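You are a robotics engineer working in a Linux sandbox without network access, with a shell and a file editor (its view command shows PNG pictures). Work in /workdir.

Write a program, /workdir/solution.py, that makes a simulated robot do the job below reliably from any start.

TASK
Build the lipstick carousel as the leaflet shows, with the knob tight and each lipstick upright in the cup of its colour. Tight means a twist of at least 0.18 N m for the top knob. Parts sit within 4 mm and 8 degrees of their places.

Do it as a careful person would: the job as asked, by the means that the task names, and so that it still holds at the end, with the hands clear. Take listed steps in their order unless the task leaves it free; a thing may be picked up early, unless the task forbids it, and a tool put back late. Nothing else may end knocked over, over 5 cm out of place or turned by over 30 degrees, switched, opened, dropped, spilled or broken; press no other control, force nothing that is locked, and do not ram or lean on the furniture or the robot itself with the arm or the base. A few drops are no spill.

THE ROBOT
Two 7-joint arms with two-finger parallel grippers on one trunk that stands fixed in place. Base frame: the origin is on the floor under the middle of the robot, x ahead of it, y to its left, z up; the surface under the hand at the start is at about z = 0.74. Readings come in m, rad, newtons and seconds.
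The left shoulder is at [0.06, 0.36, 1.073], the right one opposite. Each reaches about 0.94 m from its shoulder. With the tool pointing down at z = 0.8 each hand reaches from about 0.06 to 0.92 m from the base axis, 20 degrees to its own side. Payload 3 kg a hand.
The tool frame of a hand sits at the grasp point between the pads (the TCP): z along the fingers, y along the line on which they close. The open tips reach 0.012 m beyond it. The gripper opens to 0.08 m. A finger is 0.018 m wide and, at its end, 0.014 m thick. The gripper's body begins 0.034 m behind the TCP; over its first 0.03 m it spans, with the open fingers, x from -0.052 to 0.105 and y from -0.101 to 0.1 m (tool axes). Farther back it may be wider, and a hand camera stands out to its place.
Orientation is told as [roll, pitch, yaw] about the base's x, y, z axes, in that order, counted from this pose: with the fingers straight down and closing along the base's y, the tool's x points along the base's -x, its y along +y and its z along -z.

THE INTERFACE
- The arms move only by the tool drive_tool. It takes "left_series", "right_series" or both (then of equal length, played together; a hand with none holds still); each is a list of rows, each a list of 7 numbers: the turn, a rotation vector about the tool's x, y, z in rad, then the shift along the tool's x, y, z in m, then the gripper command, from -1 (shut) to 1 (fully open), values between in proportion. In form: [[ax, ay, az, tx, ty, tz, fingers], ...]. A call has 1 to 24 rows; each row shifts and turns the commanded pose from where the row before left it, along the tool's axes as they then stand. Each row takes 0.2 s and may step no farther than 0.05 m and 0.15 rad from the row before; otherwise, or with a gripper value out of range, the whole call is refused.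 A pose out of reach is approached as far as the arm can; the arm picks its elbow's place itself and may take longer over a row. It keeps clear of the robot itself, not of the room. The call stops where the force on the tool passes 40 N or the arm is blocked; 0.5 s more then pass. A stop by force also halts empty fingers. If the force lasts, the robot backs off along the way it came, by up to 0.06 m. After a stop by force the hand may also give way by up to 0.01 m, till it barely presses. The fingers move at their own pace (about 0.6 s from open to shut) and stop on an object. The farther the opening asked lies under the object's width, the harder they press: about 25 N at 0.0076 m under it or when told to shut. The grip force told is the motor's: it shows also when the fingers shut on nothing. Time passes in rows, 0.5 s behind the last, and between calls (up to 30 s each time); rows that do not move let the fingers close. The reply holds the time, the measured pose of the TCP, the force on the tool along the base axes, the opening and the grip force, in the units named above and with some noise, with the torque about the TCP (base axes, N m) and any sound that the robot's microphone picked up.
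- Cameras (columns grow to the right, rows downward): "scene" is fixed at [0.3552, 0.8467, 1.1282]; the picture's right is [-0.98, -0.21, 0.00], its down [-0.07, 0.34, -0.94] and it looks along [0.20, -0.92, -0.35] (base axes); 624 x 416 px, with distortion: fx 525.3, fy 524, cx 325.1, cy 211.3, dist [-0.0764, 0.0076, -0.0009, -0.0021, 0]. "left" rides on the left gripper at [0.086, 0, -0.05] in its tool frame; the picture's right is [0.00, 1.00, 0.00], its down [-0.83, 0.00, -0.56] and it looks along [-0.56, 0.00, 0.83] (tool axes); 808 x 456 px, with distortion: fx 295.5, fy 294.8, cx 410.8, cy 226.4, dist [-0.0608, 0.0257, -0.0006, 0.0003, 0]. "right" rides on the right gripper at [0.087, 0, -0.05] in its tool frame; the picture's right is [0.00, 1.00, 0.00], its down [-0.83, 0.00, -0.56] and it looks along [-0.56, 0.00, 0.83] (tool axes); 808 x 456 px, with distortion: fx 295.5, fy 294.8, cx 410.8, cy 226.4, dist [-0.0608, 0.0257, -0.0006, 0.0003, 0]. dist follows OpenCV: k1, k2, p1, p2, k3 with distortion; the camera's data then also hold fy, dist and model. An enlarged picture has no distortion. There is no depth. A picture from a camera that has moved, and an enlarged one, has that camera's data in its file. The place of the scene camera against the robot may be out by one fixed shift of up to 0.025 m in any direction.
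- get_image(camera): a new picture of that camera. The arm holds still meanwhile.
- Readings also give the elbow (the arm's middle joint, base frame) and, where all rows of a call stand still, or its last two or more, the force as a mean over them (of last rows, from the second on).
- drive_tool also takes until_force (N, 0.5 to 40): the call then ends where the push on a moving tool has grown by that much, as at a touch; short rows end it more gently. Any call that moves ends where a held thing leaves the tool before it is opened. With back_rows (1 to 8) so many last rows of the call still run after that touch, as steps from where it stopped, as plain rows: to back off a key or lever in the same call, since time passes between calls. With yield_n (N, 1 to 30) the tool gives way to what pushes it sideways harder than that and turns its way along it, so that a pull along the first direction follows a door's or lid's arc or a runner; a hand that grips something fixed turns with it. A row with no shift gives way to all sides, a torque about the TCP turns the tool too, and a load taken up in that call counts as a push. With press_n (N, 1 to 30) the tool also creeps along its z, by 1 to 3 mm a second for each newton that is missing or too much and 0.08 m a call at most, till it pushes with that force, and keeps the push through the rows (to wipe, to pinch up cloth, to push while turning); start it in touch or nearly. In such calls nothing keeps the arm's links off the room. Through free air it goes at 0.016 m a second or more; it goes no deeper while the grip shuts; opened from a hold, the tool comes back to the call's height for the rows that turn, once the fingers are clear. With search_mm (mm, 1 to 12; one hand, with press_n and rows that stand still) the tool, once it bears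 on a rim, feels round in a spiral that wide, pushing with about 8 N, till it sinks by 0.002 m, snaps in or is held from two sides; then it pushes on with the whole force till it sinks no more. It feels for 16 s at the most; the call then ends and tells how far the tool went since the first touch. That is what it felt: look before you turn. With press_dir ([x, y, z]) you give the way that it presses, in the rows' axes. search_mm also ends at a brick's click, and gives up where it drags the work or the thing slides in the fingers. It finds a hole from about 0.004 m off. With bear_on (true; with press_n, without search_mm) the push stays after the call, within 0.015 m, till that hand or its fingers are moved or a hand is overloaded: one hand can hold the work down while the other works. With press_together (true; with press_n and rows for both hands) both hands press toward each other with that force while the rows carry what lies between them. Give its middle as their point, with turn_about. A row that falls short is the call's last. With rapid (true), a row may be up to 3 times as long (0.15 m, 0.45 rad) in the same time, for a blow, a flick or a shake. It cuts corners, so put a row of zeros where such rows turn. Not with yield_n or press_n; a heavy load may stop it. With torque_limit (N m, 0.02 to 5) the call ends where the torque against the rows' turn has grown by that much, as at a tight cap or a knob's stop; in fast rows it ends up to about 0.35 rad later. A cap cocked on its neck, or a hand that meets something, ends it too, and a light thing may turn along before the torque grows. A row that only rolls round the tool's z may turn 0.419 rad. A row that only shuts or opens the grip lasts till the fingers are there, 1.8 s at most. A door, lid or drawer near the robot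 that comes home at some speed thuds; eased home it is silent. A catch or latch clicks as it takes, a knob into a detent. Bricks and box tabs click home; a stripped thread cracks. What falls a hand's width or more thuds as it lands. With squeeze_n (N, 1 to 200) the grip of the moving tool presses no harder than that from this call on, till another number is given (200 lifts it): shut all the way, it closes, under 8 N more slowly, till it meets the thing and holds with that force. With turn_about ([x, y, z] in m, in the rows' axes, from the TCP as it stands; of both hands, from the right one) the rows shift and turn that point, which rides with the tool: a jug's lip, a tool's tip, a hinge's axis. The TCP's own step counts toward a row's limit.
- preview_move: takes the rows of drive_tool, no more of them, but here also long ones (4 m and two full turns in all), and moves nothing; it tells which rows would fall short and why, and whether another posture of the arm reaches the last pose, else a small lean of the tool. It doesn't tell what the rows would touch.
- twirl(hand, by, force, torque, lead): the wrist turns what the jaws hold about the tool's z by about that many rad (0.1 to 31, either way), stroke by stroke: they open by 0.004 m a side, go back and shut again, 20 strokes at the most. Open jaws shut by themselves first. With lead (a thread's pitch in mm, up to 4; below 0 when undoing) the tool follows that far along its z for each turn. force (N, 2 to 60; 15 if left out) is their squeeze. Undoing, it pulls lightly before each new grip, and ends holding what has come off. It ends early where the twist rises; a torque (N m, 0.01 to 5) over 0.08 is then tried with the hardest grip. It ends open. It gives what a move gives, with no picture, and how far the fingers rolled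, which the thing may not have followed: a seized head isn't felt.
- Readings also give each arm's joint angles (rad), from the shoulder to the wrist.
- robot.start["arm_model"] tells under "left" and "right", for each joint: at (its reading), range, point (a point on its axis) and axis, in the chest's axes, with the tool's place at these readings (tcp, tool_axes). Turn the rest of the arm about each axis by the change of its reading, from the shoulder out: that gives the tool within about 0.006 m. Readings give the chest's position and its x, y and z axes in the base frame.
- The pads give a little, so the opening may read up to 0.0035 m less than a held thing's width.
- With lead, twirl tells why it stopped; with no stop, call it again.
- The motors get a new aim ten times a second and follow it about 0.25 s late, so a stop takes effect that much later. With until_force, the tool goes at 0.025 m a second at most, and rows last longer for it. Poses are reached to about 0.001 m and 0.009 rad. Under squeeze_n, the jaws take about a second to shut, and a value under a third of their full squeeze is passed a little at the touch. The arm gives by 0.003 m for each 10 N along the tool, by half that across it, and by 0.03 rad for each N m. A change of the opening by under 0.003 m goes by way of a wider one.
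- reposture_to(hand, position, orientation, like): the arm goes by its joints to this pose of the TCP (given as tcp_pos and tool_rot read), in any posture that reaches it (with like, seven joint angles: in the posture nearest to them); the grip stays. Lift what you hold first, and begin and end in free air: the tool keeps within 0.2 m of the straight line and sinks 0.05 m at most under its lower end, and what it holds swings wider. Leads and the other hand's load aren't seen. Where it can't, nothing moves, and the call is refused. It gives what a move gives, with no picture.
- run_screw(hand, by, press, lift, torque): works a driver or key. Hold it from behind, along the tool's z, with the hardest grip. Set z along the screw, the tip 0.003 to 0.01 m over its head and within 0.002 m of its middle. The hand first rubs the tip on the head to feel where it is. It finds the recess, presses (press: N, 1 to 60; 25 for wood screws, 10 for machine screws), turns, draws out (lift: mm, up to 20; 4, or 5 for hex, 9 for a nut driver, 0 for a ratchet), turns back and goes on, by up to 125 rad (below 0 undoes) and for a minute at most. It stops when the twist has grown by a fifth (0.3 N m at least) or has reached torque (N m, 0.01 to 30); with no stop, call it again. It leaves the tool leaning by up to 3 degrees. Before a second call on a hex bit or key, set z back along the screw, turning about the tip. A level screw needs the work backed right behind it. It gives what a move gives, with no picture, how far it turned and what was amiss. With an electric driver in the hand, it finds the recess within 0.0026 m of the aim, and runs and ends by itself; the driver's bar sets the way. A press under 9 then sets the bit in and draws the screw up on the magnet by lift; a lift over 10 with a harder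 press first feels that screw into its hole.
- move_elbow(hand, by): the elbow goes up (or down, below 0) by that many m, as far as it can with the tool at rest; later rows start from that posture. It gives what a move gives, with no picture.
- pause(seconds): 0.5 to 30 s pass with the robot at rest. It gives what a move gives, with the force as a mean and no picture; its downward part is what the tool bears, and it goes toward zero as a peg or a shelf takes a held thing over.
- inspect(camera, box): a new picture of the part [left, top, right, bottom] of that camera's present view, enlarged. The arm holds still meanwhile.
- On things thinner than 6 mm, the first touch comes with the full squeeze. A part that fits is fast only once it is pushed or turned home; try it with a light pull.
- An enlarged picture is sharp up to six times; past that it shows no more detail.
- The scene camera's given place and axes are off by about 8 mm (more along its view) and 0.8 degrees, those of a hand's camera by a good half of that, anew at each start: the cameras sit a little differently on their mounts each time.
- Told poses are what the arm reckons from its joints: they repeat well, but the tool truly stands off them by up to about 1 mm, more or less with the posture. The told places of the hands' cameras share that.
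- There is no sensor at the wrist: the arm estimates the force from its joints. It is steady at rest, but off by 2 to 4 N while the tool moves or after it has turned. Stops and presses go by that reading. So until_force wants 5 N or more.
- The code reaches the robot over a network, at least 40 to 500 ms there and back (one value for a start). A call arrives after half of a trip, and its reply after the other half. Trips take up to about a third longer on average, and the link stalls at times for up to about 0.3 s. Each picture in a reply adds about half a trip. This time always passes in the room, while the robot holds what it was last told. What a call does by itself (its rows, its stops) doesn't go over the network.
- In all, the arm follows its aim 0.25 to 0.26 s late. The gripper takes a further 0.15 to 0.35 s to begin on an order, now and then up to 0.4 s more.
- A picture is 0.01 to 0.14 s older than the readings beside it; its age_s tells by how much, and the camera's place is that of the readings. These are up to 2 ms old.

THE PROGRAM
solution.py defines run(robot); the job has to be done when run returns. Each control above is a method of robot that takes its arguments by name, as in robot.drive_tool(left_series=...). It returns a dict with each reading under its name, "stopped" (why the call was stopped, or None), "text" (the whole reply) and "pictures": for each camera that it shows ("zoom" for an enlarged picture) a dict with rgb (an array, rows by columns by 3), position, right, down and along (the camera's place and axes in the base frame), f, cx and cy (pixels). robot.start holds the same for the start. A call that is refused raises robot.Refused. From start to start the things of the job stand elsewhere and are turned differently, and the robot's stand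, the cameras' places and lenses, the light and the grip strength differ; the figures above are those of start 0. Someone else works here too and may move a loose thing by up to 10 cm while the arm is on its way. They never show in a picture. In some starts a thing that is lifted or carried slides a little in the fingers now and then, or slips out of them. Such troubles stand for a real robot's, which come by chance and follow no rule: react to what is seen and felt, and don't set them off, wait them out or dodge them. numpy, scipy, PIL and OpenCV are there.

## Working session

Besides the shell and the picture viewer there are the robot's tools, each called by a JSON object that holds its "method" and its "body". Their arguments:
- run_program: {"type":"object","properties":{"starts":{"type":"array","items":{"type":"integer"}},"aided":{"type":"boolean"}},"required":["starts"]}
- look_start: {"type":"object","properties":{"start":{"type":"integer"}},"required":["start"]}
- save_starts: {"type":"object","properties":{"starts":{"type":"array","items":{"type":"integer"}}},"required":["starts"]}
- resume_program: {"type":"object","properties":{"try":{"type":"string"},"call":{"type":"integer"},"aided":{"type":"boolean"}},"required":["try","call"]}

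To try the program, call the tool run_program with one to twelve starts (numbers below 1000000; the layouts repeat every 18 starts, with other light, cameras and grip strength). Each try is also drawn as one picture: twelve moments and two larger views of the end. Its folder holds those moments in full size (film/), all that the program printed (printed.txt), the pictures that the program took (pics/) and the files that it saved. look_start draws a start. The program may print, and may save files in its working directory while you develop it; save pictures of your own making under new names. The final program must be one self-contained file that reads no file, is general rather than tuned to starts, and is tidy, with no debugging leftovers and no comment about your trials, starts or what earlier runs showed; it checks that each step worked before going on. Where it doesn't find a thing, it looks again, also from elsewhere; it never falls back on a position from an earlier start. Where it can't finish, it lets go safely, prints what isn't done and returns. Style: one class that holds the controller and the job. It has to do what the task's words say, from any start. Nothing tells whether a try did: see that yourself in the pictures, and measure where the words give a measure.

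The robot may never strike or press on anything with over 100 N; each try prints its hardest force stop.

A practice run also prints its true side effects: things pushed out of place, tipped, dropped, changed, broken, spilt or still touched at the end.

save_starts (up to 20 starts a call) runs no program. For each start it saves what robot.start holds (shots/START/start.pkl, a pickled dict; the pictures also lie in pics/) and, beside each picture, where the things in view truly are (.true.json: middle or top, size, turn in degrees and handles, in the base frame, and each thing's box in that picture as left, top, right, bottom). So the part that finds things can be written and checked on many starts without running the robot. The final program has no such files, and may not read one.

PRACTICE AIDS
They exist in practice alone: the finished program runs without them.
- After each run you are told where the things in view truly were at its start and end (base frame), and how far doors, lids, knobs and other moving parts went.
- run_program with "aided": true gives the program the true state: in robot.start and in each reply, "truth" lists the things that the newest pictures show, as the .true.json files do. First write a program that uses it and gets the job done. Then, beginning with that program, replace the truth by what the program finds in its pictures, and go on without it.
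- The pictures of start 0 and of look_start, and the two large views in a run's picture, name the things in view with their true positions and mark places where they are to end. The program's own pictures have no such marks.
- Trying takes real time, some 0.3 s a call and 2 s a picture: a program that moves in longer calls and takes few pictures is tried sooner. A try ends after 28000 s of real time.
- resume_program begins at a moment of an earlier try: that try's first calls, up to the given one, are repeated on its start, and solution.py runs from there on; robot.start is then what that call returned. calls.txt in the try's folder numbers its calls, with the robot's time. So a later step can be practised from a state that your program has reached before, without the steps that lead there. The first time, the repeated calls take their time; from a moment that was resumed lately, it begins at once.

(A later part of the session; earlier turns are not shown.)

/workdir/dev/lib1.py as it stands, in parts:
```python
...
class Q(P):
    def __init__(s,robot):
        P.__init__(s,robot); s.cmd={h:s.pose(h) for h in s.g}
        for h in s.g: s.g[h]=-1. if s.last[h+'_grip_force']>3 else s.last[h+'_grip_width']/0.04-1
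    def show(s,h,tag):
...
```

View /workdir/my/a.png

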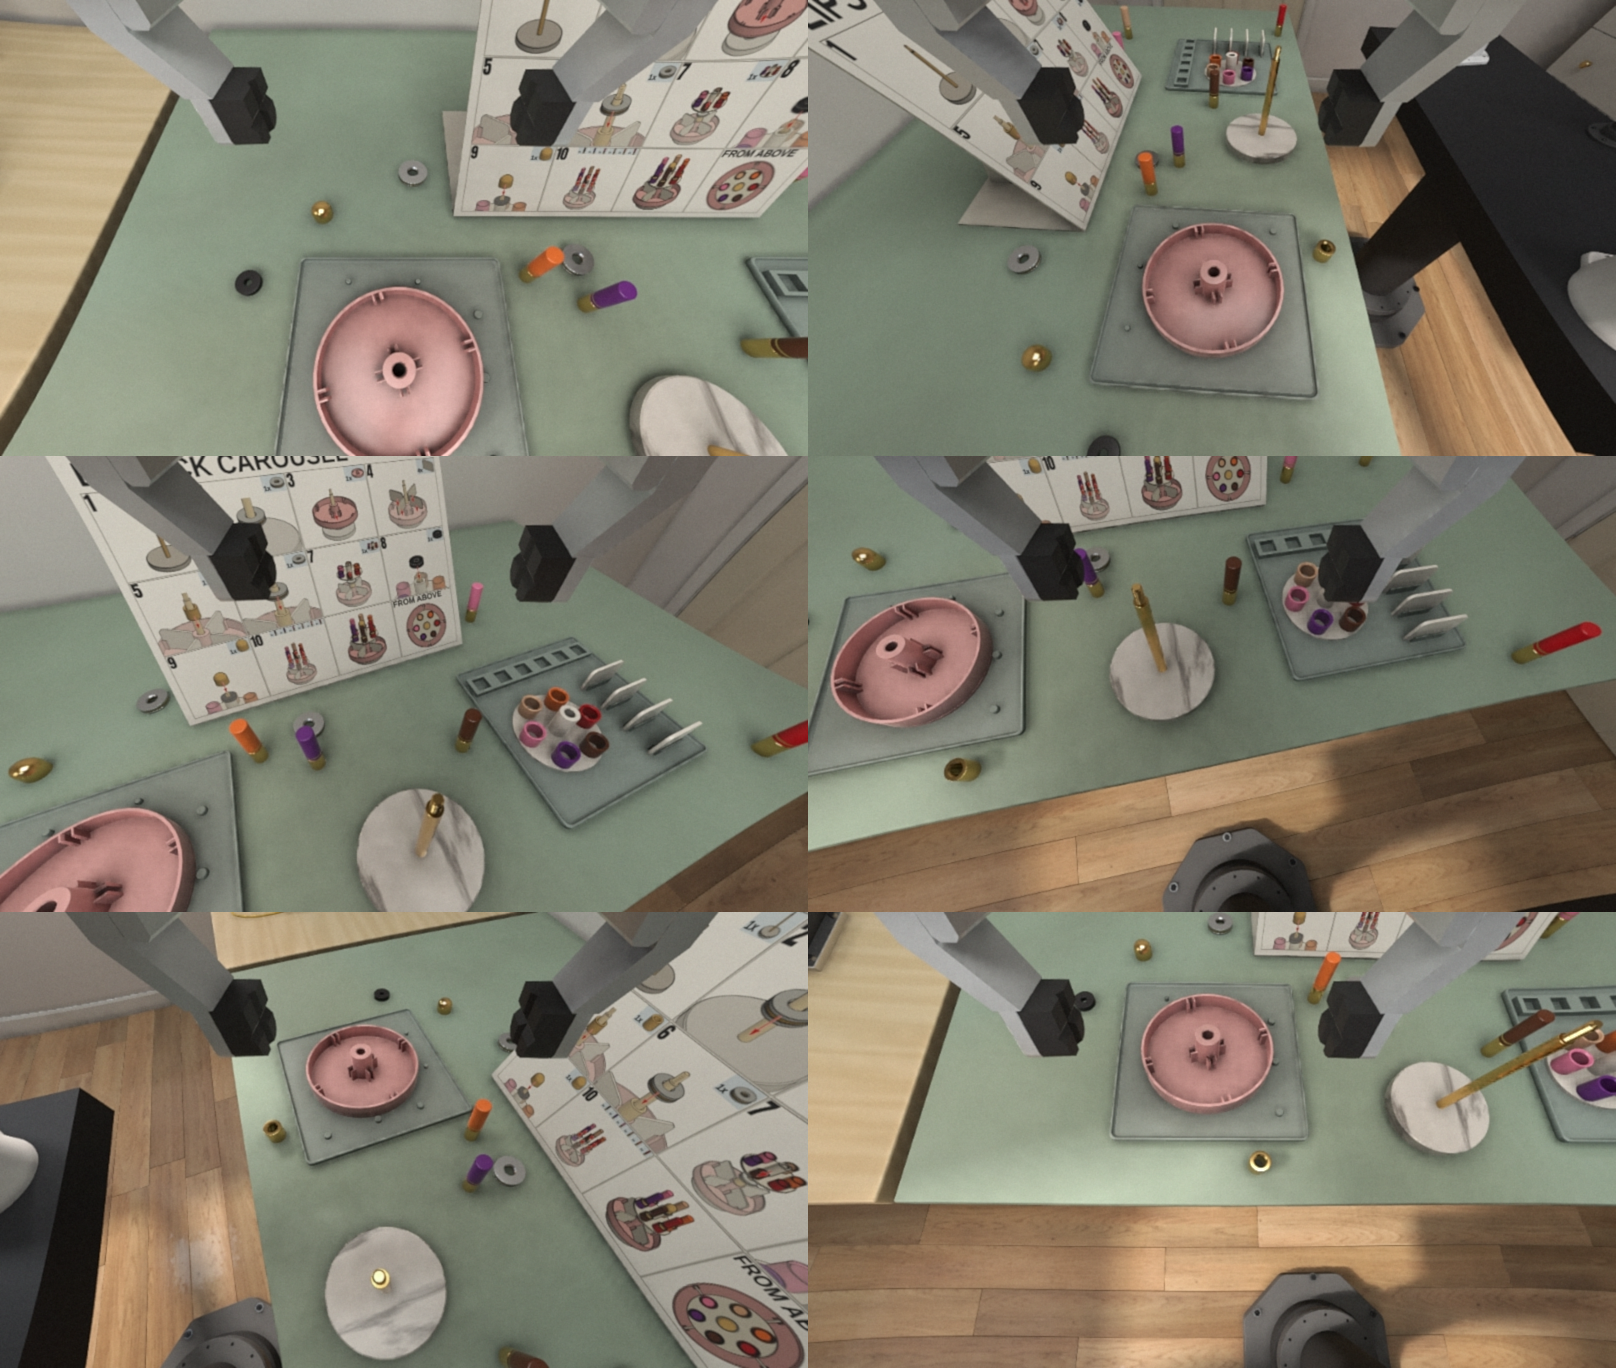

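View /workdir/my/b.png

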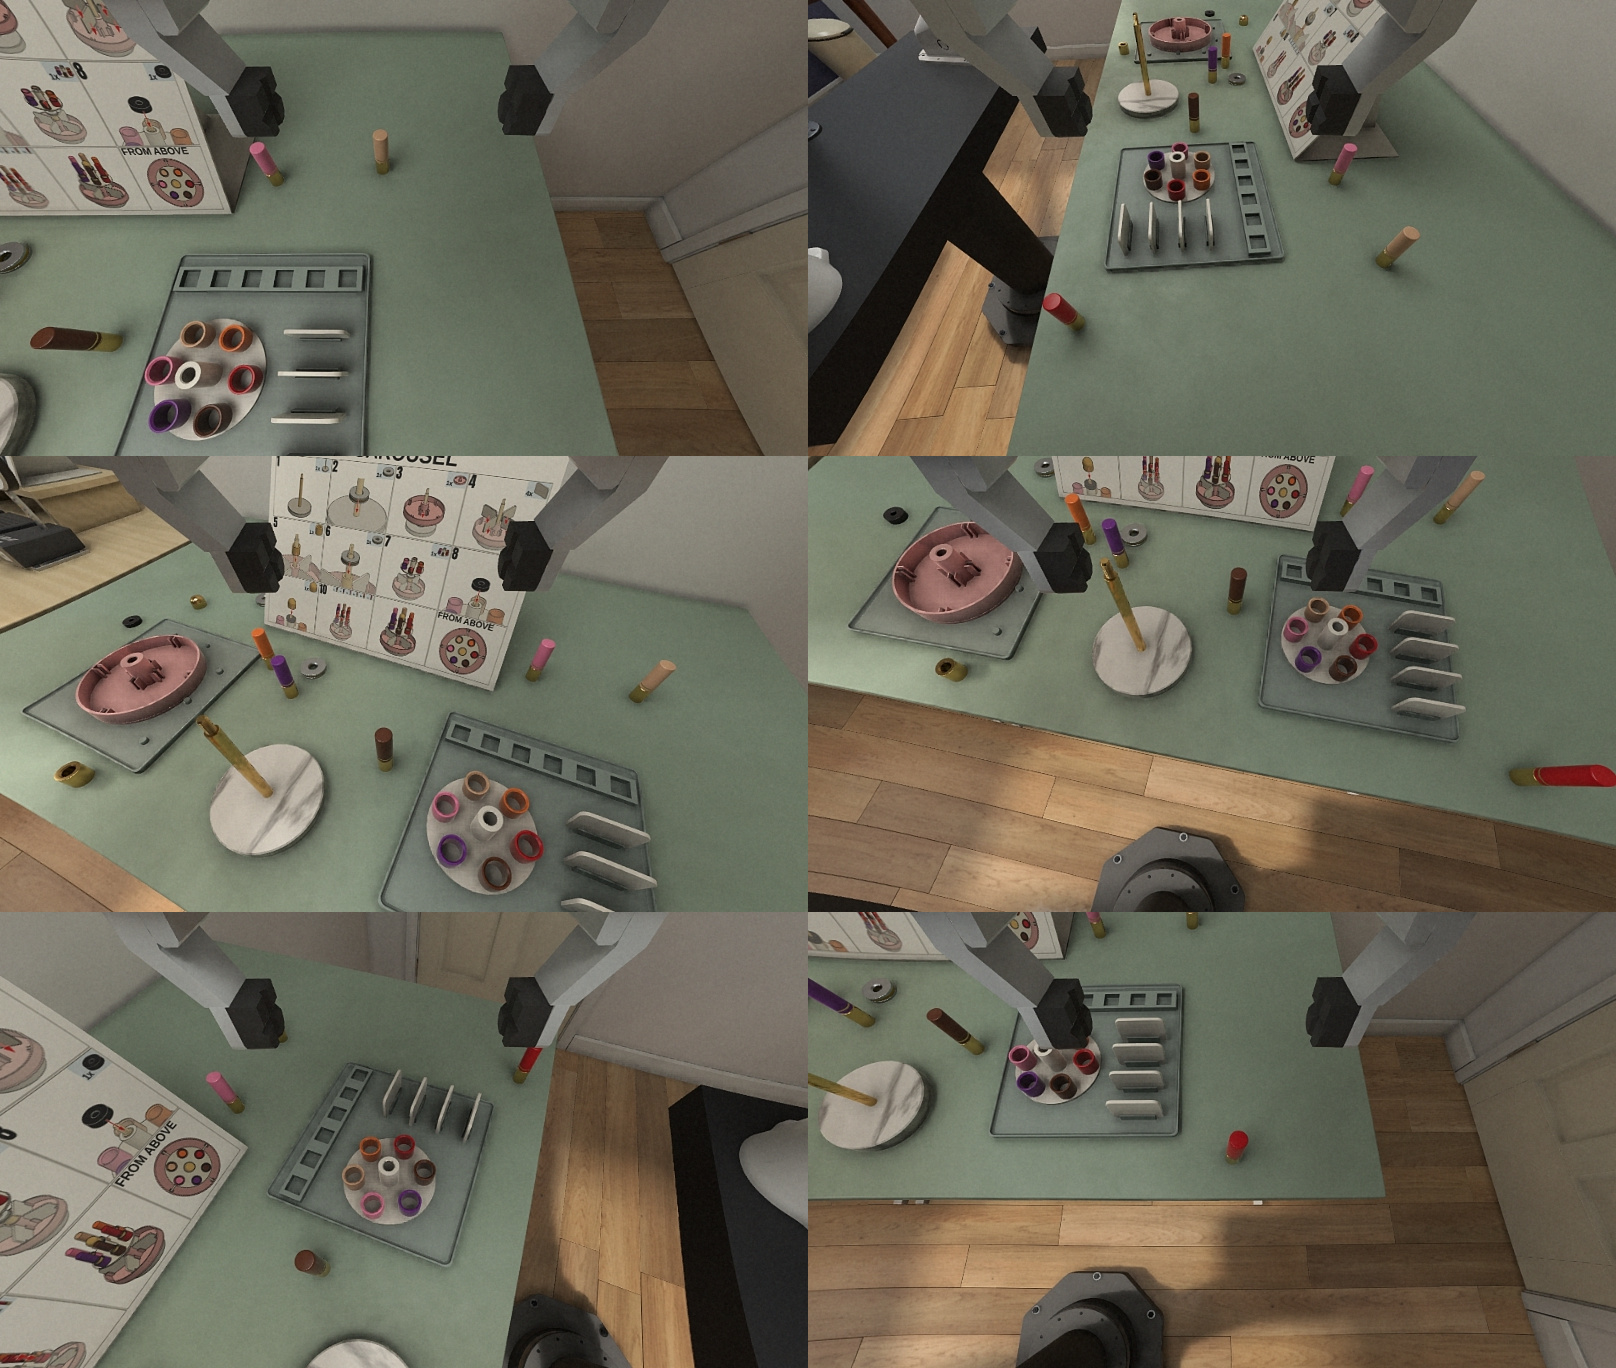

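{"method": "run_program", "body": {"starts": [108,109,110,111,112,113,114,115,116,117,118,119], "aided": true}}

```text
start 108: the program ran to its end; ended at 32 s after 25 calls; force stops 0; side effects: none; picture: runs/011_start108/film.png
truly, at the start (base frame, m): carousel base middle [0.641, -0.056, 0.822], turned -89.0 degrees; divider middle [0.543, -0.38, 0.766], turned -90.0 degrees; divider middle [0.581, -0.38, 0.766], turned -90.0 degrees; divider middle [0.619, -0.38, 0.766], turned -90.0 degrees; divider middle [0.657, -0.38, 0.766], turned -90.0 degrees; new red lipstick middle [0.689, -0.237, 0.781], turned 163.0 degrees; new orange lipstick middle [0.658, -0.484, 0.776], turned -57.0 degrees; new beige lipstick middle [0.725, -0.48, 0.776], turned 178.0 degrees; new pink lipstick middle [0.481, -0.275, 0.776], turned 79.0 degrees; new purple lipstick middle [0.754, -0.086, 0.776], turned -95.0 degrees; new brown lipstick middle [0.572, -0.469, 0.776], turned -8.0 degrees; thrust bearing middle [0.505, 0.031, 0.744], turned 25.0 degrees; large pink turntable middle [0.621, 0.268, 0.768], turned -92.0 degrees; spacer sleeve middle [0.614, 0.397, 0.751], turned 169.0 degrees; thrust bearing middle [0.483, -0.101, 0.744], turned -105.0 degrees; small cream turntable middle [0.583, -0.258, 0.766], turned -70.0 degrees
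truly, at the end (base frame, m): carousel base middle [0.641, -0.056, 0.822], turned -89.0 degrees; divider middle [0.543, -0.38, 0.766], turned -90.0 degrees; divider middle [0.581, -0.38, 0.766], turned -90.0 degrees; divider middle [0.619, -0.38, 0.766], turned -90.0 degrees; divider middle [0.657, -0.38, 0.766], turned -90.0 degrees; new red lipstick middle [0.689, -0.237, 0.781], turned 163.0 degrees; new orange lipstick middle [0.658, -0.484, 0.776], turned -57.0 degrees; new beige lipstick middle [0.725, -0.48, 0.776], turned 178.0 degrees; new pink lipstick middle [0.481, -0.275, 0.776], turned 79.0 degrees; new purple lipstick middle [0.754, -0.086, 0.776], turned -95.0 degrees; new brown lipstick middle [0.572, -0.469, 0.776], turned -8.0 degrees; thrust bearing middle [0.505, 0.031, 0.744], turned 25.0 degrees; large pink turntable middle [0.621, 0.268, 0.768], turned -92.0 degrees; spacer sleeve middle [0.614, 0.397, 0.751], turned 169.0 degrees; thrust bearing middle [0.483, -0.101, 0.744], turned -105.0 degrees; small cream turntable middle [0.583, -0.258, 0.766], turned -70.0 degrees

start 109: the program ran to its end; ended at 36 s after 25 calls; force stops 0; side effects: none; picture: runs/011_start109/film.png
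truly, at the start (base frame, m): carousel base middle [0.493, 0.13, 0.822], turned -142.0 degrees; divider middle [0.493, -0.28, 0.766], turned -90.0 degrees; divider middle [0.531, -0.28, 0.766], turned -90.0 degrees; divider middle [0.569, -0.28, 0.766], turned -90.0 degrees; divider middle [0.607, -0.28, 0.766], turned -90.0 degrees; new red lipstick middle [0.515, -0.377, 0.776], turned 51.0 degrees; new orange lipstick middle [0.663, -0.395, 0.776], turned -129.0 degrees; new beige lipstick middle [0.711, 0.003, 0.776], turned 69.0 degrees; new pink lipstick middle [0.741, -0.211, 0.776], turned -180.0 degrees; new purple lipstick middle [0.723, -0.131, 0.776], turned 126.0 degrees; new brown lipstick middle [0.56, -0.056, 0.776], turned 52.0 degrees; thrust bearing middle [0.646, -0.011, 0.744], turned 68.0 degrees; large pink turntable middle [0.556, 0.39, 0.768], turned -90.0 degrees; spacer sleeve middle [0.556, -0.007, 0.751], turned -44.0 degrees; thrust bearing middle [0.826, 0.338, 0.744], turned 73.0 degrees; small cream turntable middle [0.533, -0.158, 0.766], turned -70.0 degrees
truly, at the end (base frame, m): carousel base middle [0.493, 0.13, 0.822], turned -142.0 degrees; divider middle [0.493, -0.28, 0.766], turned -90.0 degrees; divider middle [0.531, -0.28, 0.766], turned -90.0 degrees; divider middle [0.569, -0.28, 0.766], turned -90.0 degrees; divider middle [0.607, -0.28, 0.766], turned -90.0 degrees; new red lipstick middle [0.515, -0.377, 0.776], turned 51.0 degrees; new orange lipstick middle [0.663, -0.395, 0.776], turned -129.0 degrees; new beige lipstick middle [0.711, 0.003, 0.776], turned 69.0 degrees; new pink lipstick middle [0.741, -0.211, 0.776], turned -180.0 degrees; new purple lipstick middle [0.723, -0.131, 0.776], turned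 126.0 degrees; new brown lipstick middle [0.56, -0.056, 0.776], turned 52.0 degrees; thrust bearing middle [0.646, -0.011, 0.744], turned 68.0 degrees; large pink turntable middle [0.556, 0.39, 0.768], turned -90.0 degrees; spacer sleeve middle [0.556, -0.007, 0.751], turned -44.0 degrees; thrust bearing middle [0.826, 0.338, 0.744], turned 73.0 degrees; small cream turntable middle [0.533, -0.158, 0.766], turned -70.0 degrees

start 110: the program crashed; ended at 0 s after 1 calls; force stops 0; side effects: none; picture: runs/011_start110/film.png
truly, at the start (base frame, m): carousel base middle [0.468, 0.11, 0.822], turned 83.0 degrees; divider middle [0.393, -0.23, 0.766], turned -90.0 degrees; divider middle [0.431, -0.23, 0.766], turned -90.0 degrees; divider middle [0.469, -0.23, 0.766], turned -90.0 degrees; divider middle [0.507, -0.23, 0.766], turned -90.0 degrees; new red lipstick middle [0.321, -0.307, 0.776], turned 102.0 degrees; new orange lipstick middle [0.389, 0.24, 0.776], turned -22.0 degrees; new beige lipstick middle [0.542, -0.353, 0.776], turned -119.0 degrees; new pink lipstick middle [0.622, 0.013, 0.776], turned -98.0 degrees; new purple lipstick middle [0.617, 0.239, 0.776], turned 80.0 degrees; new brown lipstick middle [0.368, 0.035, 0.776], turned -108.0 degrees; thrust bearing middle [0.557, 0.254, 0.744], turned -99.0 degrees; large pink turntable middle [0.465, 0.428, 0.768], turned -92.0 degrees; spacer sleeve middle [0.327, 0.396, 0.751], turned -55.0 degrees; thrust bearing middle [0.364, 0.102, 0.744], turned 90.0 degrees; small cream turntable middle [0.468, -0.113, 0.766], turned -101.0 degrees
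truly, at the end (base frame, m): carousel base middle [0.468, 0.11, 0.822], turned 83.0 degrees; divider middle [0.393, -0.23, 0.766], turned -90.0 degrees; divider middle [0.431, -0.23, 0.766], turned -90.0 degrees; divider middle [0.469, -0.23, 0.766], turned -90.0 degrees; divider middle [0.507, -0.23, 0.766], turned -90.0 degrees; new red lipstick middle [0.321, -0.307, 0.776], turned 102.0 degrees; new orange lipstick middle [0.389, 0.24, 0.776], turned -22.0 degrees; new beige lipstick middle [0.542, -0.353, 0.776], turned -119.0 degrees; new pink lipstick middle [0.622, 0.013, 0.776], turned -98.0 degrees; new purple lipstick middle [0.617, 0.239, 0.776], turned 80.0 degrees; new brown lipstick middle [0.368, 0.035, 0.776], turned -108.0 degrees; thrust bearing middle [0.557, 0.254, 0.744], turned -99.0 degrees; large pink turntable middle [0.465, 0.428, 0.768], turned -92.0 degrees; spacer sleeve middle [0.327, 0.396, 0.751], turned -55.0 degrees; thrust bearing middle [0.364, 0.102, 0.744], turned 90.0 degrees; small cream turntable middle [0.468, -0.113, 0.766], turned -101.0 degrees
Traceback (most recent call last):
  File "solution.py", line 81, in run
    s.go('right',[0.35,-0.52,1.06],rpy(0,0,0))
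    ~~~~^^^^^^^^^^^^^^^^^^^^^^^^^^^^^^^^^^^^^^
  File "solution.py", line 66, in go
    s.last=s.r.drive_tool(**{h+'_series':rows[i:i+24]},**k)
           ~~~~~~~~~~~~~~^^^^^^^^^^^^^^^^^^^^^^^^^^^^^^^^^^
Refused: 1.0025 is not a number from -1 to 1

start 111: the program ran to its end; ended at 36 s after 25 calls; force stops 0; side effects: none; picture: runs/011_start111/film.png
truly, at the start (base frame, m): carousel base middle [0.638, 0.095, 0.822], turned 114.0 degrees; divider middle [0.543, -0.23, 0.766], turned -90.0 degrees; divider middle [0.581, -0.23, 0.766], turned -90.0 degrees; divider middle [0.619, -0.23, 0.766], turned -90.0 degrees; divider middle [0.657, -0.23, 0.766], turned -90.0 degrees; new red lipstick middle [0.796, -0.151, 0.776], turned -96.0 degrees; new orange lipstick middle [0.464, -0.05, 0.776], turned 55.0 degrees; new beige lipstick middle [0.656, -0.318, 0.776], turned 126.0 degrees; new pink lipstick middle [0.488, 0.085, 0.776], turned -13.0 degrees; new purple lipstick middle [0.819, -0.343, 0.776], turned -144.0 degrees; new brown lipstick middle [0.779, -0.076, 0.776], turned 0.0 degrees; thrust bearing middle [0.483, 0.228, 0.744], turned 151.0 degrees; large pink turntable middle [0.602, 0.431, 0.768], turned -89.0 degrees; spacer sleeve middle [0.789, 0.414, 0.751], turned -88.0 degrees; thrust bearing middle [0.491, 0.147, 0.744], turned -100.0 degrees; small cream turntable middle [0.638, -0.11, 0.766], turned -111.0 degrees
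truly, at the end (base frame, m): carousel base middle [0.638, 0.095, 0.822], turned 114.0 degrees; divider middle [0.543, -0.23, 0.766], turned -90.0 degrees; divider middle [0.581, -0.23, 0.766], turned -90.0 degrees; divider middle [0.619, -0.23, 0.766], turned -90.0 degrees; divider middle [0.657, -0.23, 0.766], turned -90.0 degrees; new red lipstick middle [0.796, -0.151, 0.776], turned -96.0 degrees; new orange lipstick middle [0.464, -0.05, 0.776], turned 55.0 degrees; new beige lipstick middle [0.656, -0.318, 0.776], turned 126.0 degrees; new pink lipstick middle [0.488, 0.085, 0.776], turned -13.0 degrees; new purple lipstick middle [0.819, -0.343, 0.776], turned -144.0 degrees; new brown lipstick middle [0.779, -0.076, 0.776], turned 0.0 degrees; thrust bearing middle [0.483, 0.228, 0.744], turned 151.0 degrees; large pink turntable middle [0.602, 0.431, 0.768], turned -89.0 degrees; spacer sleeve middle [0.789, 0.414, 0.751], turned -88.0 degrees; thrust bearing middle [0.491, 0.147, 0.744], turned -100.0 degrees; small cream turntable middle [0.638, -0.11, 0.766], turned -111.0 degrees

start 112: the program crashed; ended at 0 s after 1 calls; force stops 0; side effects: none; picture: runs/011_start112/film.png
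truly, at the start (base frame, m): carousel base middle [0.509, 0.062, 0.822], turned -98.0 degrees; divider middle [0.493, -0.28, 0.766], turned -90.0 degrees; divider middle [0.531, -0.28, 0.766], turned -90.0 degrees; divider middle [0.569, -0.28, 0.766], turned -90.0 degrees; divider middle [0.607, -0.28, 0.766], turned -90.0 degrees; new red lipstick middle [0.44, -0.396, 0.776], turned 156.0 degrees; new orange lipstick middle [0.683, 0.198, 0.776], turned -87.0 degrees; new beige lipstick middle [0.838, -0.342, 0.776], turned -39.0 degrees; new pink lipstick middle [0.82, -0.191, 0.776], turned 119.0 degrees; new purple lipstick middle [0.647, 0.134, 0.776], turned 99.0 degrees; new brown lipstick middle [0.599, -0.04, 0.776], turned 63.0 degrees; thrust bearing middle [0.831, 0.332, 0.744], turned -43.0 degrees; large pink turntable middle [0.581, 0.353, 0.768], turned 17.0 degrees; spacer sleeve middle [0.436, 0.294, 0.751], turned -173.0 degrees; thrust bearing middle [0.702, 0.131, 0.744], turned -10.0 degrees; small cream turntable middle [0.567, -0.166, 0.766], turned -95.0 degrees
truly, at the end (base frame, m): carousel base middle [0.509, 0.062, 0.822], turned -98.0 degrees; divider middle [0.493, -0.28, 0.766], turned -90.0 degrees; divider middle [0.531, -0.28, 0.766], turned -90.0 degrees; divider middle [0.569, -0.28, 0.766], turned -90.0 degrees; divider middle [0.607, -0.28, 0.766], turned -90.0 degrees; new red lipstick middle [0.44, -0.396, 0.776], turned 156.0 degrees; new orange lipstick middle [0.683, 0.198, 0.776], turned -87.0 degrees; new beige lipstick middle [0.838, -0.342, 0.776], turned -39.0 degrees; new pink lipstick middle [0.82, -0.191, 0.776], turned 119.0 degrees; new purple lipstick middle [0.647, 0.134, 0.776], turned 99.0 degrees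; new brown lipstick middle [0.599, -0.04, 0.776], turned 63.0 degrees; thrust bearing middle [0.831, 0.332, 0.744], turned -43.0 degrees; large pink turntable middle [0.581, 0.353, 0.768], turned 17.0 degrees; spacer sleeve middle [0.436, 0.294, 0.751], turned -173.0 degrees; thrust bearing middle [0.702, 0.131, 0.744], turned -10.0 degrees; small cream turntable middle [0.567, -0.166, 0.766], turned -95.0 degrees
Traceback (most recent call last):
  File "solution.py", line 81, in run
    s.go('right',[0.35,-0.52,1.06],rpy(0,0,0))
    ~~~~^^^^^^^^^^^^^^^^^^^^^^^^^^^^^^^^^^^^^^
  File "solution.py", line 66, in go
    s.last=s.r.drive_tool(**{h+'_series':rows[i:i+24]},**k)
           ~~~~~~~~~~~~~~^^^^^^^^^^^^^^^^^^^^^^^^^^^^^^^^^^
Refused: 1.0025 is not a number from -1 to 1

start 113: the program ran to its end; ended at 37 s after 25 calls; force stops 0; side effects: none; picture: runs/011_start113/film.png
truly, at the start (base frame, m): carousel base middle [0.661, 0.035, 0.822], turned -86.0 degrees; divider middle [0.55, -0.267, 0.766], turned -101.0 degrees; divider middle [0.587, -0.274, 0.766], turned -101.0 degrees; divider middle [0.624, -0.282, 0.766], turned -101.0 degrees; divider middle [0.662, -0.289, 0.766], turned -101.0 degrees; new red lipstick middle [0.709, 0.165, 0.776], turned 37.0 degrees; new orange lipstick middle [0.485, -0.231, 0.776], turned -96.0 degrees; new beige lipstick middle [0.537, 0.015, 0.776], turned -171.0 degrees; new pink lipstick middle [0.575, -0.393, 0.776], turned -177.0 degrees; new purple lipstick middle [0.47, -0.162, 0.776], turned 48.0 degrees; new brown lipstick middle [0.479, -0.007, 0.776], turned 97.0 degrees; thrust bearing middle [0.505, 0.07, 0.744], turned 153.0 degrees; large pink turntable middle [0.605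, 0.382, 0.768], turned -90.0 degrees; spacer sleeve middle [0.925, 0.333, 0.751], turned -156.0 degrees; thrust bearing middle [0.633, 0.177, 0.744], turned 5.0 degrees; small cream turntable middle [0.612, -0.155, 0.766], turned -81.0 degrees
truly, at the end (base frame, m): carousel base middle [0.661, 0.035, 0.822], turned -86.0 degrees; divider middle [0.55, -0.267, 0.766], turned -101.0 degrees; divider middle [0.587, -0.274, 0.766], turned -101.0 degrees; divider middle [0.624, -0.282, 0.766], turned -101.0 degrees; divider middle [0.662, -0.289, 0.766], turned -101.0 degrees; new red lipstick middle [0.709, 0.165, 0.776], turned 37.0 degrees; new orange lipstick middle [0.485, -0.231, 0.776], turned -96.0 degrees; new beige lipstick middle [0.537, 0.015, 0.776], turned -171.0 degrees; new pink lipstick middle [0.575, -0.393, 0.776], turned -177.0 degrees; new purple lipstick middle [0.47, -0.162, 0.776], turned 48.0 degrees; new brown lipstick middle [0.479, -0.007, 0.776], turned 97.0 degrees; thrust bearing middle [0.505, 0.07, 0.744], turned 153.0 degrees; large pink turntable middle [0.605, 0.382, 0.768], turned -90.0 degrees; spacer sleeve middle [0.925, 0.333, 0.751], turned -156.0 degrees; thrust bearing middle [0.633, 0.177, 0.744], turned 5.0 degrees; small cream turntable middle [0.612, -0.155, 0.766], turned -81.0 degrees

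start 114: the program crashed; ended at 0 s after 1 calls; force stops 0; side effects: none; picture: runs/011_start114/film.png
truly, at the start (base frame, m): carousel base middle [0.602, -0.045, 0.822], turned -13.0 degrees; divider middle [0.435, -0.473, 0.766], turned -84.0 degrees; divider middle [0.473, -0.469, 0.766], turned -84.0 degrees; divider middle [0.511, -0.465, 0.766], turned -84.0 degrees; divider middle [0.548, -0.461, 0.766], turned -84.0 degrees; new red lipstick middle [0.557, -0.312, 0.781], turned 180.0 degrees; new orange lipstick middle [0.546, -0.192, 0.776], turned 78.0 degrees; new beige lipstick middle [0.728, -0.41, 0.776], turned 28.0 degrees; new pink lipstick middle [0.579, -0.15, 0.776], turned -140.0 degrees; new purple lipstick middle [0.75, -0.362, 0.776], turned 112.0 degrees; new brown lipstick middle [0.68, -0.184, 0.776], turned -43.0 degrees; thrust bearing middle [0.366, 0.118, 0.744], turned -36.0 degrees; large pink turntable middle [0.505, 0.23, 0.768], turned -90.0 degrees; spacer sleeve middle [0.39, 0.036, 0.751], turned 133.0 degrees; thrust bearing middle [0.45, -0.118, 0.744], turned -123.0 degrees; small cream turntable middle [0.462, -0.347, 0.766], turned -64.0 degrees
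truly, at the end (base frame, m): carousel base middle [0.602, -0.045, 0.822], turned -13.0 degrees; divider middle [0.435, -0.473, 0.766], turned -84.0 degrees; divider middle [0.473, -0.469, 0.766], turned -84.0 degrees; divider middle [0.511, -0.465, 0.766], turned -84.0 degrees; divider middle [0.548, -0.461, 0.766], turned -84.0 degrees; new red lipstick middle [0.557, -0.312, 0.781], turned 180.0 degrees; new orange lipstick middle [0.546, -0.192, 0.776], turned 78.0 degrees; new beige lipstick middle [0.728, -0.41, 0.776], turned 28.0 degrees; new pink lipstick middle [0.579, -0.15, 0.776], turned -140.0 degrees; new purple lipstick middle [0.75, -0.362, 0.776], turned 112.0 degrees; new brown lipstick middle [0.68, -0.184, 0.776], turned -43.0 degrees; thrust bearing middle [0.366, 0.118, 0.744], turned -36.0 degrees; large pink turntable middle [0.505, 0.23, 0.768], turned -90.0 degrees; spacer sleeve middle [0.39, 0.036, 0.751], turned 133.0 degrees; thrust bearing middle [0.45, -0.118, 0.744], turned -123.0 degrees; small cream turntable middle [0.462, -0.347, 0.766], turned -64.0 degrees
Traceback (most recent call last):
  File "solution.py", line 81, in run
    s.go('right',[0.35,-0.52,1.06],rpy(0,0,0))
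    ~~~~^^^^^^^^^^^^^^^^^^^^^^^^^^^^^^^^^^^^^^
  File "solution.py", line 66, in go
    s.last=s.r.drive_tool(**{h+'_series':rows[i:i+24]},**k)
           ~~~~~~~~~~~~~~^^^^^^^^^^^^^^^^^^^^^^^^^^^^^^^^^^
Refused: 1.005 is not a number from -1 to 1

start 115: the program ran to its end; ended at 39 s after 25 calls; force stops 0; side effects: none; picture: runs/011_start115/film.png
truly, at the start (base frame, m): carousel base middle [0.545, 0.075, 0.822], turned 67.0 degrees; divider middle [0.45, -0.237, 0.766], turned -86.0 degrees; divider middle [0.488, -0.235, 0.766], turned -86.0 degrees; divider middle [0.526, -0.232, 0.766], turned -86.0 degrees; divider middle [0.564, -0.23, 0.766], turned -86.0 degrees; new red lipstick middle [0.604, -0.264, 0.781], turned 94.0 degrees; new orange lipstick middle [0.535, -0.344, 0.776], turned -78.0 degrees; new beige lipstick middle [0.612, -0.354, 0.776], turned -117.0 degrees; new pink lipstick middle [0.434, 0.085, 0.776], turned -97.0 degrees; new purple lipstick middle [0.66, 0.088, 0.776], turned 160.0 degrees; new brown lipstick middle [0.748, -0.181, 0.776], turned -33.0 degrees; thrust bearing middle [0.371, 0.372, 0.744], turned 152.0 degrees; large pink turntable middle [0.505, 0.43, 0.768], turned -90.0 degrees; spacer sleeve middle [0.673, 0.291, 0.751], turned -173.0 degrees; thrust bearing middle [0.386, 0.178, 0.744], turned -8.0 degrees; small cream turntable middle [0.48, -0.128, 0.766], turned -83.0 degrees
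truly, at the end (base frame, m): carousel base middle [0.545, 0.075, 0.822], turned 67.0 degrees; divider middle [0.45, -0.237, 0.766], turned -86.0 degrees; divider middle [0.488, -0.235, 0.766], turned -86.0 degrees; divider middle [0.526, -0.232, 0.766], turned -86.0 degrees; divider middle [0.564, -0.23, 0.766], turned -86.0 degrees; new red lipstick middle [0.604, -0.264, 0.781], turned 94.0 degrees; new orange lipstick middle [0.535, -0.344, 0.776], turned -78.0 degrees; new beige lipstick middle [0.612, -0.354, 0.776], turned -117.0 degrees; new pink lipstick middle [0.434, 0.085, 0.776], turned -97.0 degrees; new purple lipstick middle [0.66, 0.088, 0.776], turned 160.0 degrees; new brown lipstick middle [0.748, -0.181, 0.776], turned -33.0 degrees; thrust bearing middle [0.371, 0.372, 0.744], turned 152.0 degrees; large pink turntable middle [0.505, 0.43, 0.768], turned -90.0 degrees; spacer sleeve middle [0.673, 0.291, 0.751], turned -173.0 degrees; thrust bearing middle [0.386, 0.178, 0.744], turned -8.0 degrees; small cream turntable middle [0.48, -0.128, 0.766], turned -83.0 degrees

start 116: the program ran to its end; ended at 33 s after 25 calls; force stops 0; side effects: none; picture: runs/011_start116/film.png
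truly, at the start (base frame, m): carousel base middle [0.586, -0.082, 0.822], turned 87.0 degrees; divider middle [0.443, -0.43, 0.766], turned -90.0 degrees; divider middle [0.481, -0.43, 0.766], turned -90.0 degrees; divider middle [0.519, -0.43, 0.766], turned -90.0 degrees; divider middle [0.557, -0.43, 0.766], turned -90.0 degrees; new red lipstick middle [0.386, -0.452, 0.776], turned -134.0 degrees; new orange lipstick middle [0.402, -0.541, 0.776], turned 155.0 degrees; new beige lipstick middle [0.673, -0.277, 0.776], turned 90.0 degrees; new pink lipstick middle [0.553, -0.512, 0.776], turned -147.0 degrees; new purple lipstick middle [0.362, -0.311, 0.776], turned 26.0 degrees; new brown lipstick middle [0.406, -0.124, 0.776], turned 154.0 degrees; thrust bearing middle [0.392, -0.068, 0.744], turned -114.0 degrees; large pink turntable middle [0.493, 0.281, 0.768], turned -98.0 degrees; spacer sleeve middle [0.482, -0.155, 0.751], turned -25.0 degrees; thrust bearing middle [0.758, 0.177, 0.744], turned 140.0 degrees; small cream turntable middle [0.483, -0.308, 0.766], turned -70.0 degrees
truly, at the end (base frame, m): carousel base middle [0.586, -0.082, 0.822], turned 87.0 degrees; divider middle [0.443, -0.43, 0.766], turned -90.0 degrees; divider middle [0.481, -0.43, 0.766], turned -90.0 degrees; divider middle [0.519, -0.43, 0.766], turned -90.0 degrees; divider middle [0.557, -0.43, 0.766], turned -90.0 degrees; new red lipstick middle [0.386, -0.452, 0.776], turned -134.0 degrees; new orange lipstick middle [0.402, -0.541, 0.776], turned 155.0 degrees; new beige lipstick middle [0.673, -0.277, 0.776], turned 90.0 degrees; new pink lipstick middle [0.553, -0.512, 0.776], turned -147.0 degrees; new purple lipstick middle [0.362, -0.311, 0.776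], turned 26.0 degrees; new brown lipstick middle [0.406, -0.124, 0.776], turned 154.0 degrees; thrust bearing middle [0.392, -0.068, 0.744], turned -114.0 degrees; large pink turntable middle [0.493, 0.281, 0.768], turned -98.0 degrees; spacer sleeve middle [0.482, -0.155, 0.751], turned -25.0 degrees; thrust bearing middle [0.758, 0.177, 0.744], turned 140.0 degrees; small cream turntable middle [0.483, -0.308, 0.766], turned -70.0 degrees

start 117: the program ran to its end; ended at 34 s after 25 calls; force stops 0; side effects: none; picture: runs/011_start117/film.png
truly, at the start (base frame, m): carousel base middle [0.569, -0.022, 0.822], turned 163.0 degrees; divider middle [0.599, -0.407, 0.766], turned -90.0 degrees; divider middle [0.637, -0.406, 0.766], turned -90.0 degrees; divider middle [0.675, -0.406, 0.766], turned -90.0 degrees; divider middle [0.713, -0.406, 0.766], turned -90.0 degrees; new red lipstick middle [0.821, -0.144, 0.776], turned 168.0 degrees; new orange lipstick middle [0.59, -0.13, 0.776], turned -174.0 degrees; new beige lipstick middle [0.533, -0.374, 0.776], turned 133.0 degrees; new pink lipstick middle [0.699, -0.111, 0.776], turned -3.0 degrees; new purple lipstick middle [0.755, -0.098, 0.776], turned 107.0 degrees; new brown lipstick middle [0.689, -0.04, 0.776], turned 75.0 degrees; thrust bearing middle [0.69, 0.061, 0.744], turned -28.0 degrees; large pink turntable middle [0.656, 0.29, 0.768], turned -91.0 degrees; spacer sleeve middle [0.558, 0.086, 0.751], turned 94.0 degrees; thrust bearing middle [0.791, -0.031, 0.744], turned -67.0 degrees; small cream turntable middle [0.638, -0.284, 0.766], turned -70.0 degrees
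truly, at the end (base frame, m): carousel base middle [0.569, -0.022, 0.822], turned 163.0 degrees; divider middle [0.599, -0.407, 0.766], turned -90.0 degrees; divider middle [0.637, -0.406, 0.766], turned -90.0 degrees; divider middle [0.675, -0.406, 0.766], turned -90.0 degrees; divider middle [0.713, -0.406, 0.766], turned -90.0 degrees; new red lipstick middle [0.821, -0.144, 0.776], turned 168.0 degrees; new orange lipstick middle [0.59, -0.13, 0.776], turned -174.0 degrees; new beige lipstick middle [0.533, -0.374, 0.776], turned 133.0 degrees; new pink lipstick middle [0.699, -0.111, 0.776], turned -3.0 degrees; new purple lipstick middle [0.755, -0.098, 0.776], turned 107.0 degrees; new brown lipstick middle [0.689, -0.04, 0.776], turned 75.0 degrees; thrust bearing middle [0.69, 0.061, 0.744], turned -28.0 degrees; large pink turntable middle [0.656, 0.29, 0.768], turned -91.0 degrees; spacer sleeve middle [0.558, 0.086, 0.751], turned 94.0 degrees; thrust bearing middle [0.791, -0.031, 0.744], turned -67.0 degrees; small cream turntable middle [0.638, -0.284, 0.766], turned -70.0 degrees

start 118: the program ran to its end; ended at 37 s after 25 calls; force stops 0; side effects: none; picture: runs/011_start118/film.png
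truly, at the start (base frame, m): carousel base middle [0.648, -0.018, 0.822], turned 26.0 degrees; divider middle [0.493, -0.38, 0.766], turned -90.0 degrees; divider middle [0.531, -0.38, 0.766], turned -90.0 degrees; divider middle [0.569, -0.38, 0.766], turned -90.0 degrees; divider middle [0.607, -0.38, 0.766], turned -90.0 degrees; new red lipstick middle [0.646, -0.237, 0.781], turned -119.0 degrees; new orange lipstick middle [0.423, -0.272, 0.776], turned -122.0 degrees; new beige lipstick middle [0.531, -0.297, 0.781], turned -174.0 degrees; new pink lipstick middle [0.44, -0.388, 0.776], turned -104.0 degrees; new purple lipstick middle [0.625, -0.5, 0.776], turned -30.0 degrees; new brown lipstick middle [0.644, -0.327, 0.781], turned -93.0 degrees; thrust bearing middle [0.435, 0.176, 0.744], turned -165.0 degrees; large pink turntable middle [0.563, 0.274, 0.768], turned -91.0 degrees; spacer sleeve middle [0.617, 0.424, 0.751], turned -20.0 degrees; thrust bearing middle [0.468, 0.077, 0.744], turned -164.0 degrees; small cream turntable middle [0.464, -0.113, 0.761], turned 112.0 degrees
truly, at the end (base frame, m): carousel base middle [0.648, -0.018, 0.822], turned 26.0 degrees; divider middle [0.493, -0.38, 0.766], turned -90.0 degrees; divider middle [0.531, -0.38, 0.766], turned -90.0 degrees; divider middle [0.569, -0.38, 0.766], turned -90.0 degrees; divider middle [0.607, -0.38, 0.766], turned -90.0 degrees; new red lipstick middle [0.646, -0.237, 0.781], turned -119.0 degrees; new orange lipstick middle [0.423, -0.272, 0.776], turned -122.0 degrees; new beige lipstick middle [0.531, -0.297, 0.781], turned -174.0 degrees; new pink lipstick middle [0.44, -0.388, 0.776], turned -104.0 degrees; new purple lipstick middle [0.625, -0.5, 0.776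], turned -30.0 degrees; new brown lipstick middle [0.644, -0.327, 0.781], turned -93.0 degrees; thrust bearing middle [0.435, 0.176, 0.744], turned -165.0 degrees; large pink turntable middle [0.563, 0.274, 0.768], turned -91.0 degrees; spacer sleeve middle [0.617, 0.424, 0.751], turned -20.0 degrees; thrust bearing middle [0.468, 0.077, 0.744], turned -164.0 degrees; small cream turntable middle [0.464, -0.113, 0.761], turned 112.0 degrees

start 119: the program crashed; ended at 0 s after 1 calls; force stops 0; side effects: none; picture: runs/011_start119/film.png
truly, at the start (base frame, m): carousel base middle [0.603, 0.084, 0.822], turned 80.0 degrees; divider middle [0.505, -0.275, 0.766], turned -89.0 degrees; divider middle [0.543, -0.274, 0.766], turned -89.0 degrees; divider middle [0.581, -0.273, 0.766], turned -89.0 degrees; divider middle [0.619, -0.273, 0.766], turned -89.0 degrees; new red lipstick middle [0.445, 0.024, 0.776], turned -114.0 degrees; new orange lipstick middle [0.485, 0.076, 0.776], turned -61.0 degrees; new beige lipstick middle [0.591, -0.363, 0.776], turned 82.0 degrees; new pink lipstick middle [0.543, -0.371, 0.776], turned -96.0 degrees; new purple lipstick middle [0.676, 0.197, 0.776], turned -80.0 degrees; new brown lipstick middle [0.698, -0.05, 0.776], turned 18.0 degrees; thrust bearing middle [0.758, 0.427, 0.744], turned 61.0 degrees; large pink turntable middle [0.502, 0.379, 0.768], turned -87.0 degrees; spacer sleeve middle [0.472, 0.147, 0.751], turned -95.0 degrees; thrust bearing middle [0.499, -0.032, 0.744], turned 36.0 degrees; small cream turntable middle [0.543, -0.152, 0.766], turned -69.0 degrees
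truly, at the end (base frame, m): carousel base middle [0.603, 0.084, 0.822], turned 80.0 degrees; divider middle [0.505, -0.275, 0.766], turned -89.0 degrees; divider middle [0.543, -0.274, 0.766], turned -89.0 degrees; divider middle [0.581, -0.273, 0.766], turned -89.0 degrees; divider middle [0.619, -0.273, 0.766], turned -89.0 degrees; new red lipstick middle [0.445, 0.024, 0.776], turned -114.0 degrees; new orange lipstick middle [0.485, 0.076, 0.776], turned -61.0 degrees; new beige lipstick middle [0.591, -0.363, 0.776], turned 82.0 degrees; new pink lipstick middle [0.543, -0.371, 0.776], turned -96.0 degrees; new purple lipstick middle [0.676, 0.197, 0.776], turned -80.0 degrees; new brown lipstick middle [0.698, -0.05, 0.776], turned 18.0 degrees; thrust bearing middle [0.758, 0.427, 0.744], turned 61.0 degrees; large pink turntable middle [0.502, 0.379, 0.768], turned -87.0 degrees; spacer sleeve middle [0.472, 0.147, 0.751], turned -95.0 degrees; thrust bearing middle [0.499, -0.032, 0.744], turned 36.0 degrees; small cream turntable middle [0.543, -0.152, 0.766], turned -69.0 degrees
Traceback (most recent call last):
  File "solution.py", line 81, in run
    s.go('right',[0.35,-0.52,1.06],rpy(0,0,0))
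    ~~~~^^^^^^^^^^^^^^^^^^^^^^^^^^^^^^^^^^^^^^
  File "solution.py", line 66, in go
    s.last=s.r.drive_tool(**{h+'_series':rows[i:i+24]},**k)
           ~~~~~~~~~~~~~~^^^^^^^^^^^^^^^^^^^^^^^^^^^^^^^^^^
Refused: 1.0025 is not a number from -1 to 1
```

```bash
cd /workdir && sed -i "s|else s.last\[h+'_grip_width'\]/0.04-1|else min(1.,s.last[h+'_grip_width']/0.04-1)|" solution.py dev/lib1.py && grep -n "min(1." solution.py
```

```text
57:        for h in s.g: s.g[h]=-1. if s.last[h+'_grip_force']>3 else min(1.,s.last[h+'_grip_width']/0.04-1)
```

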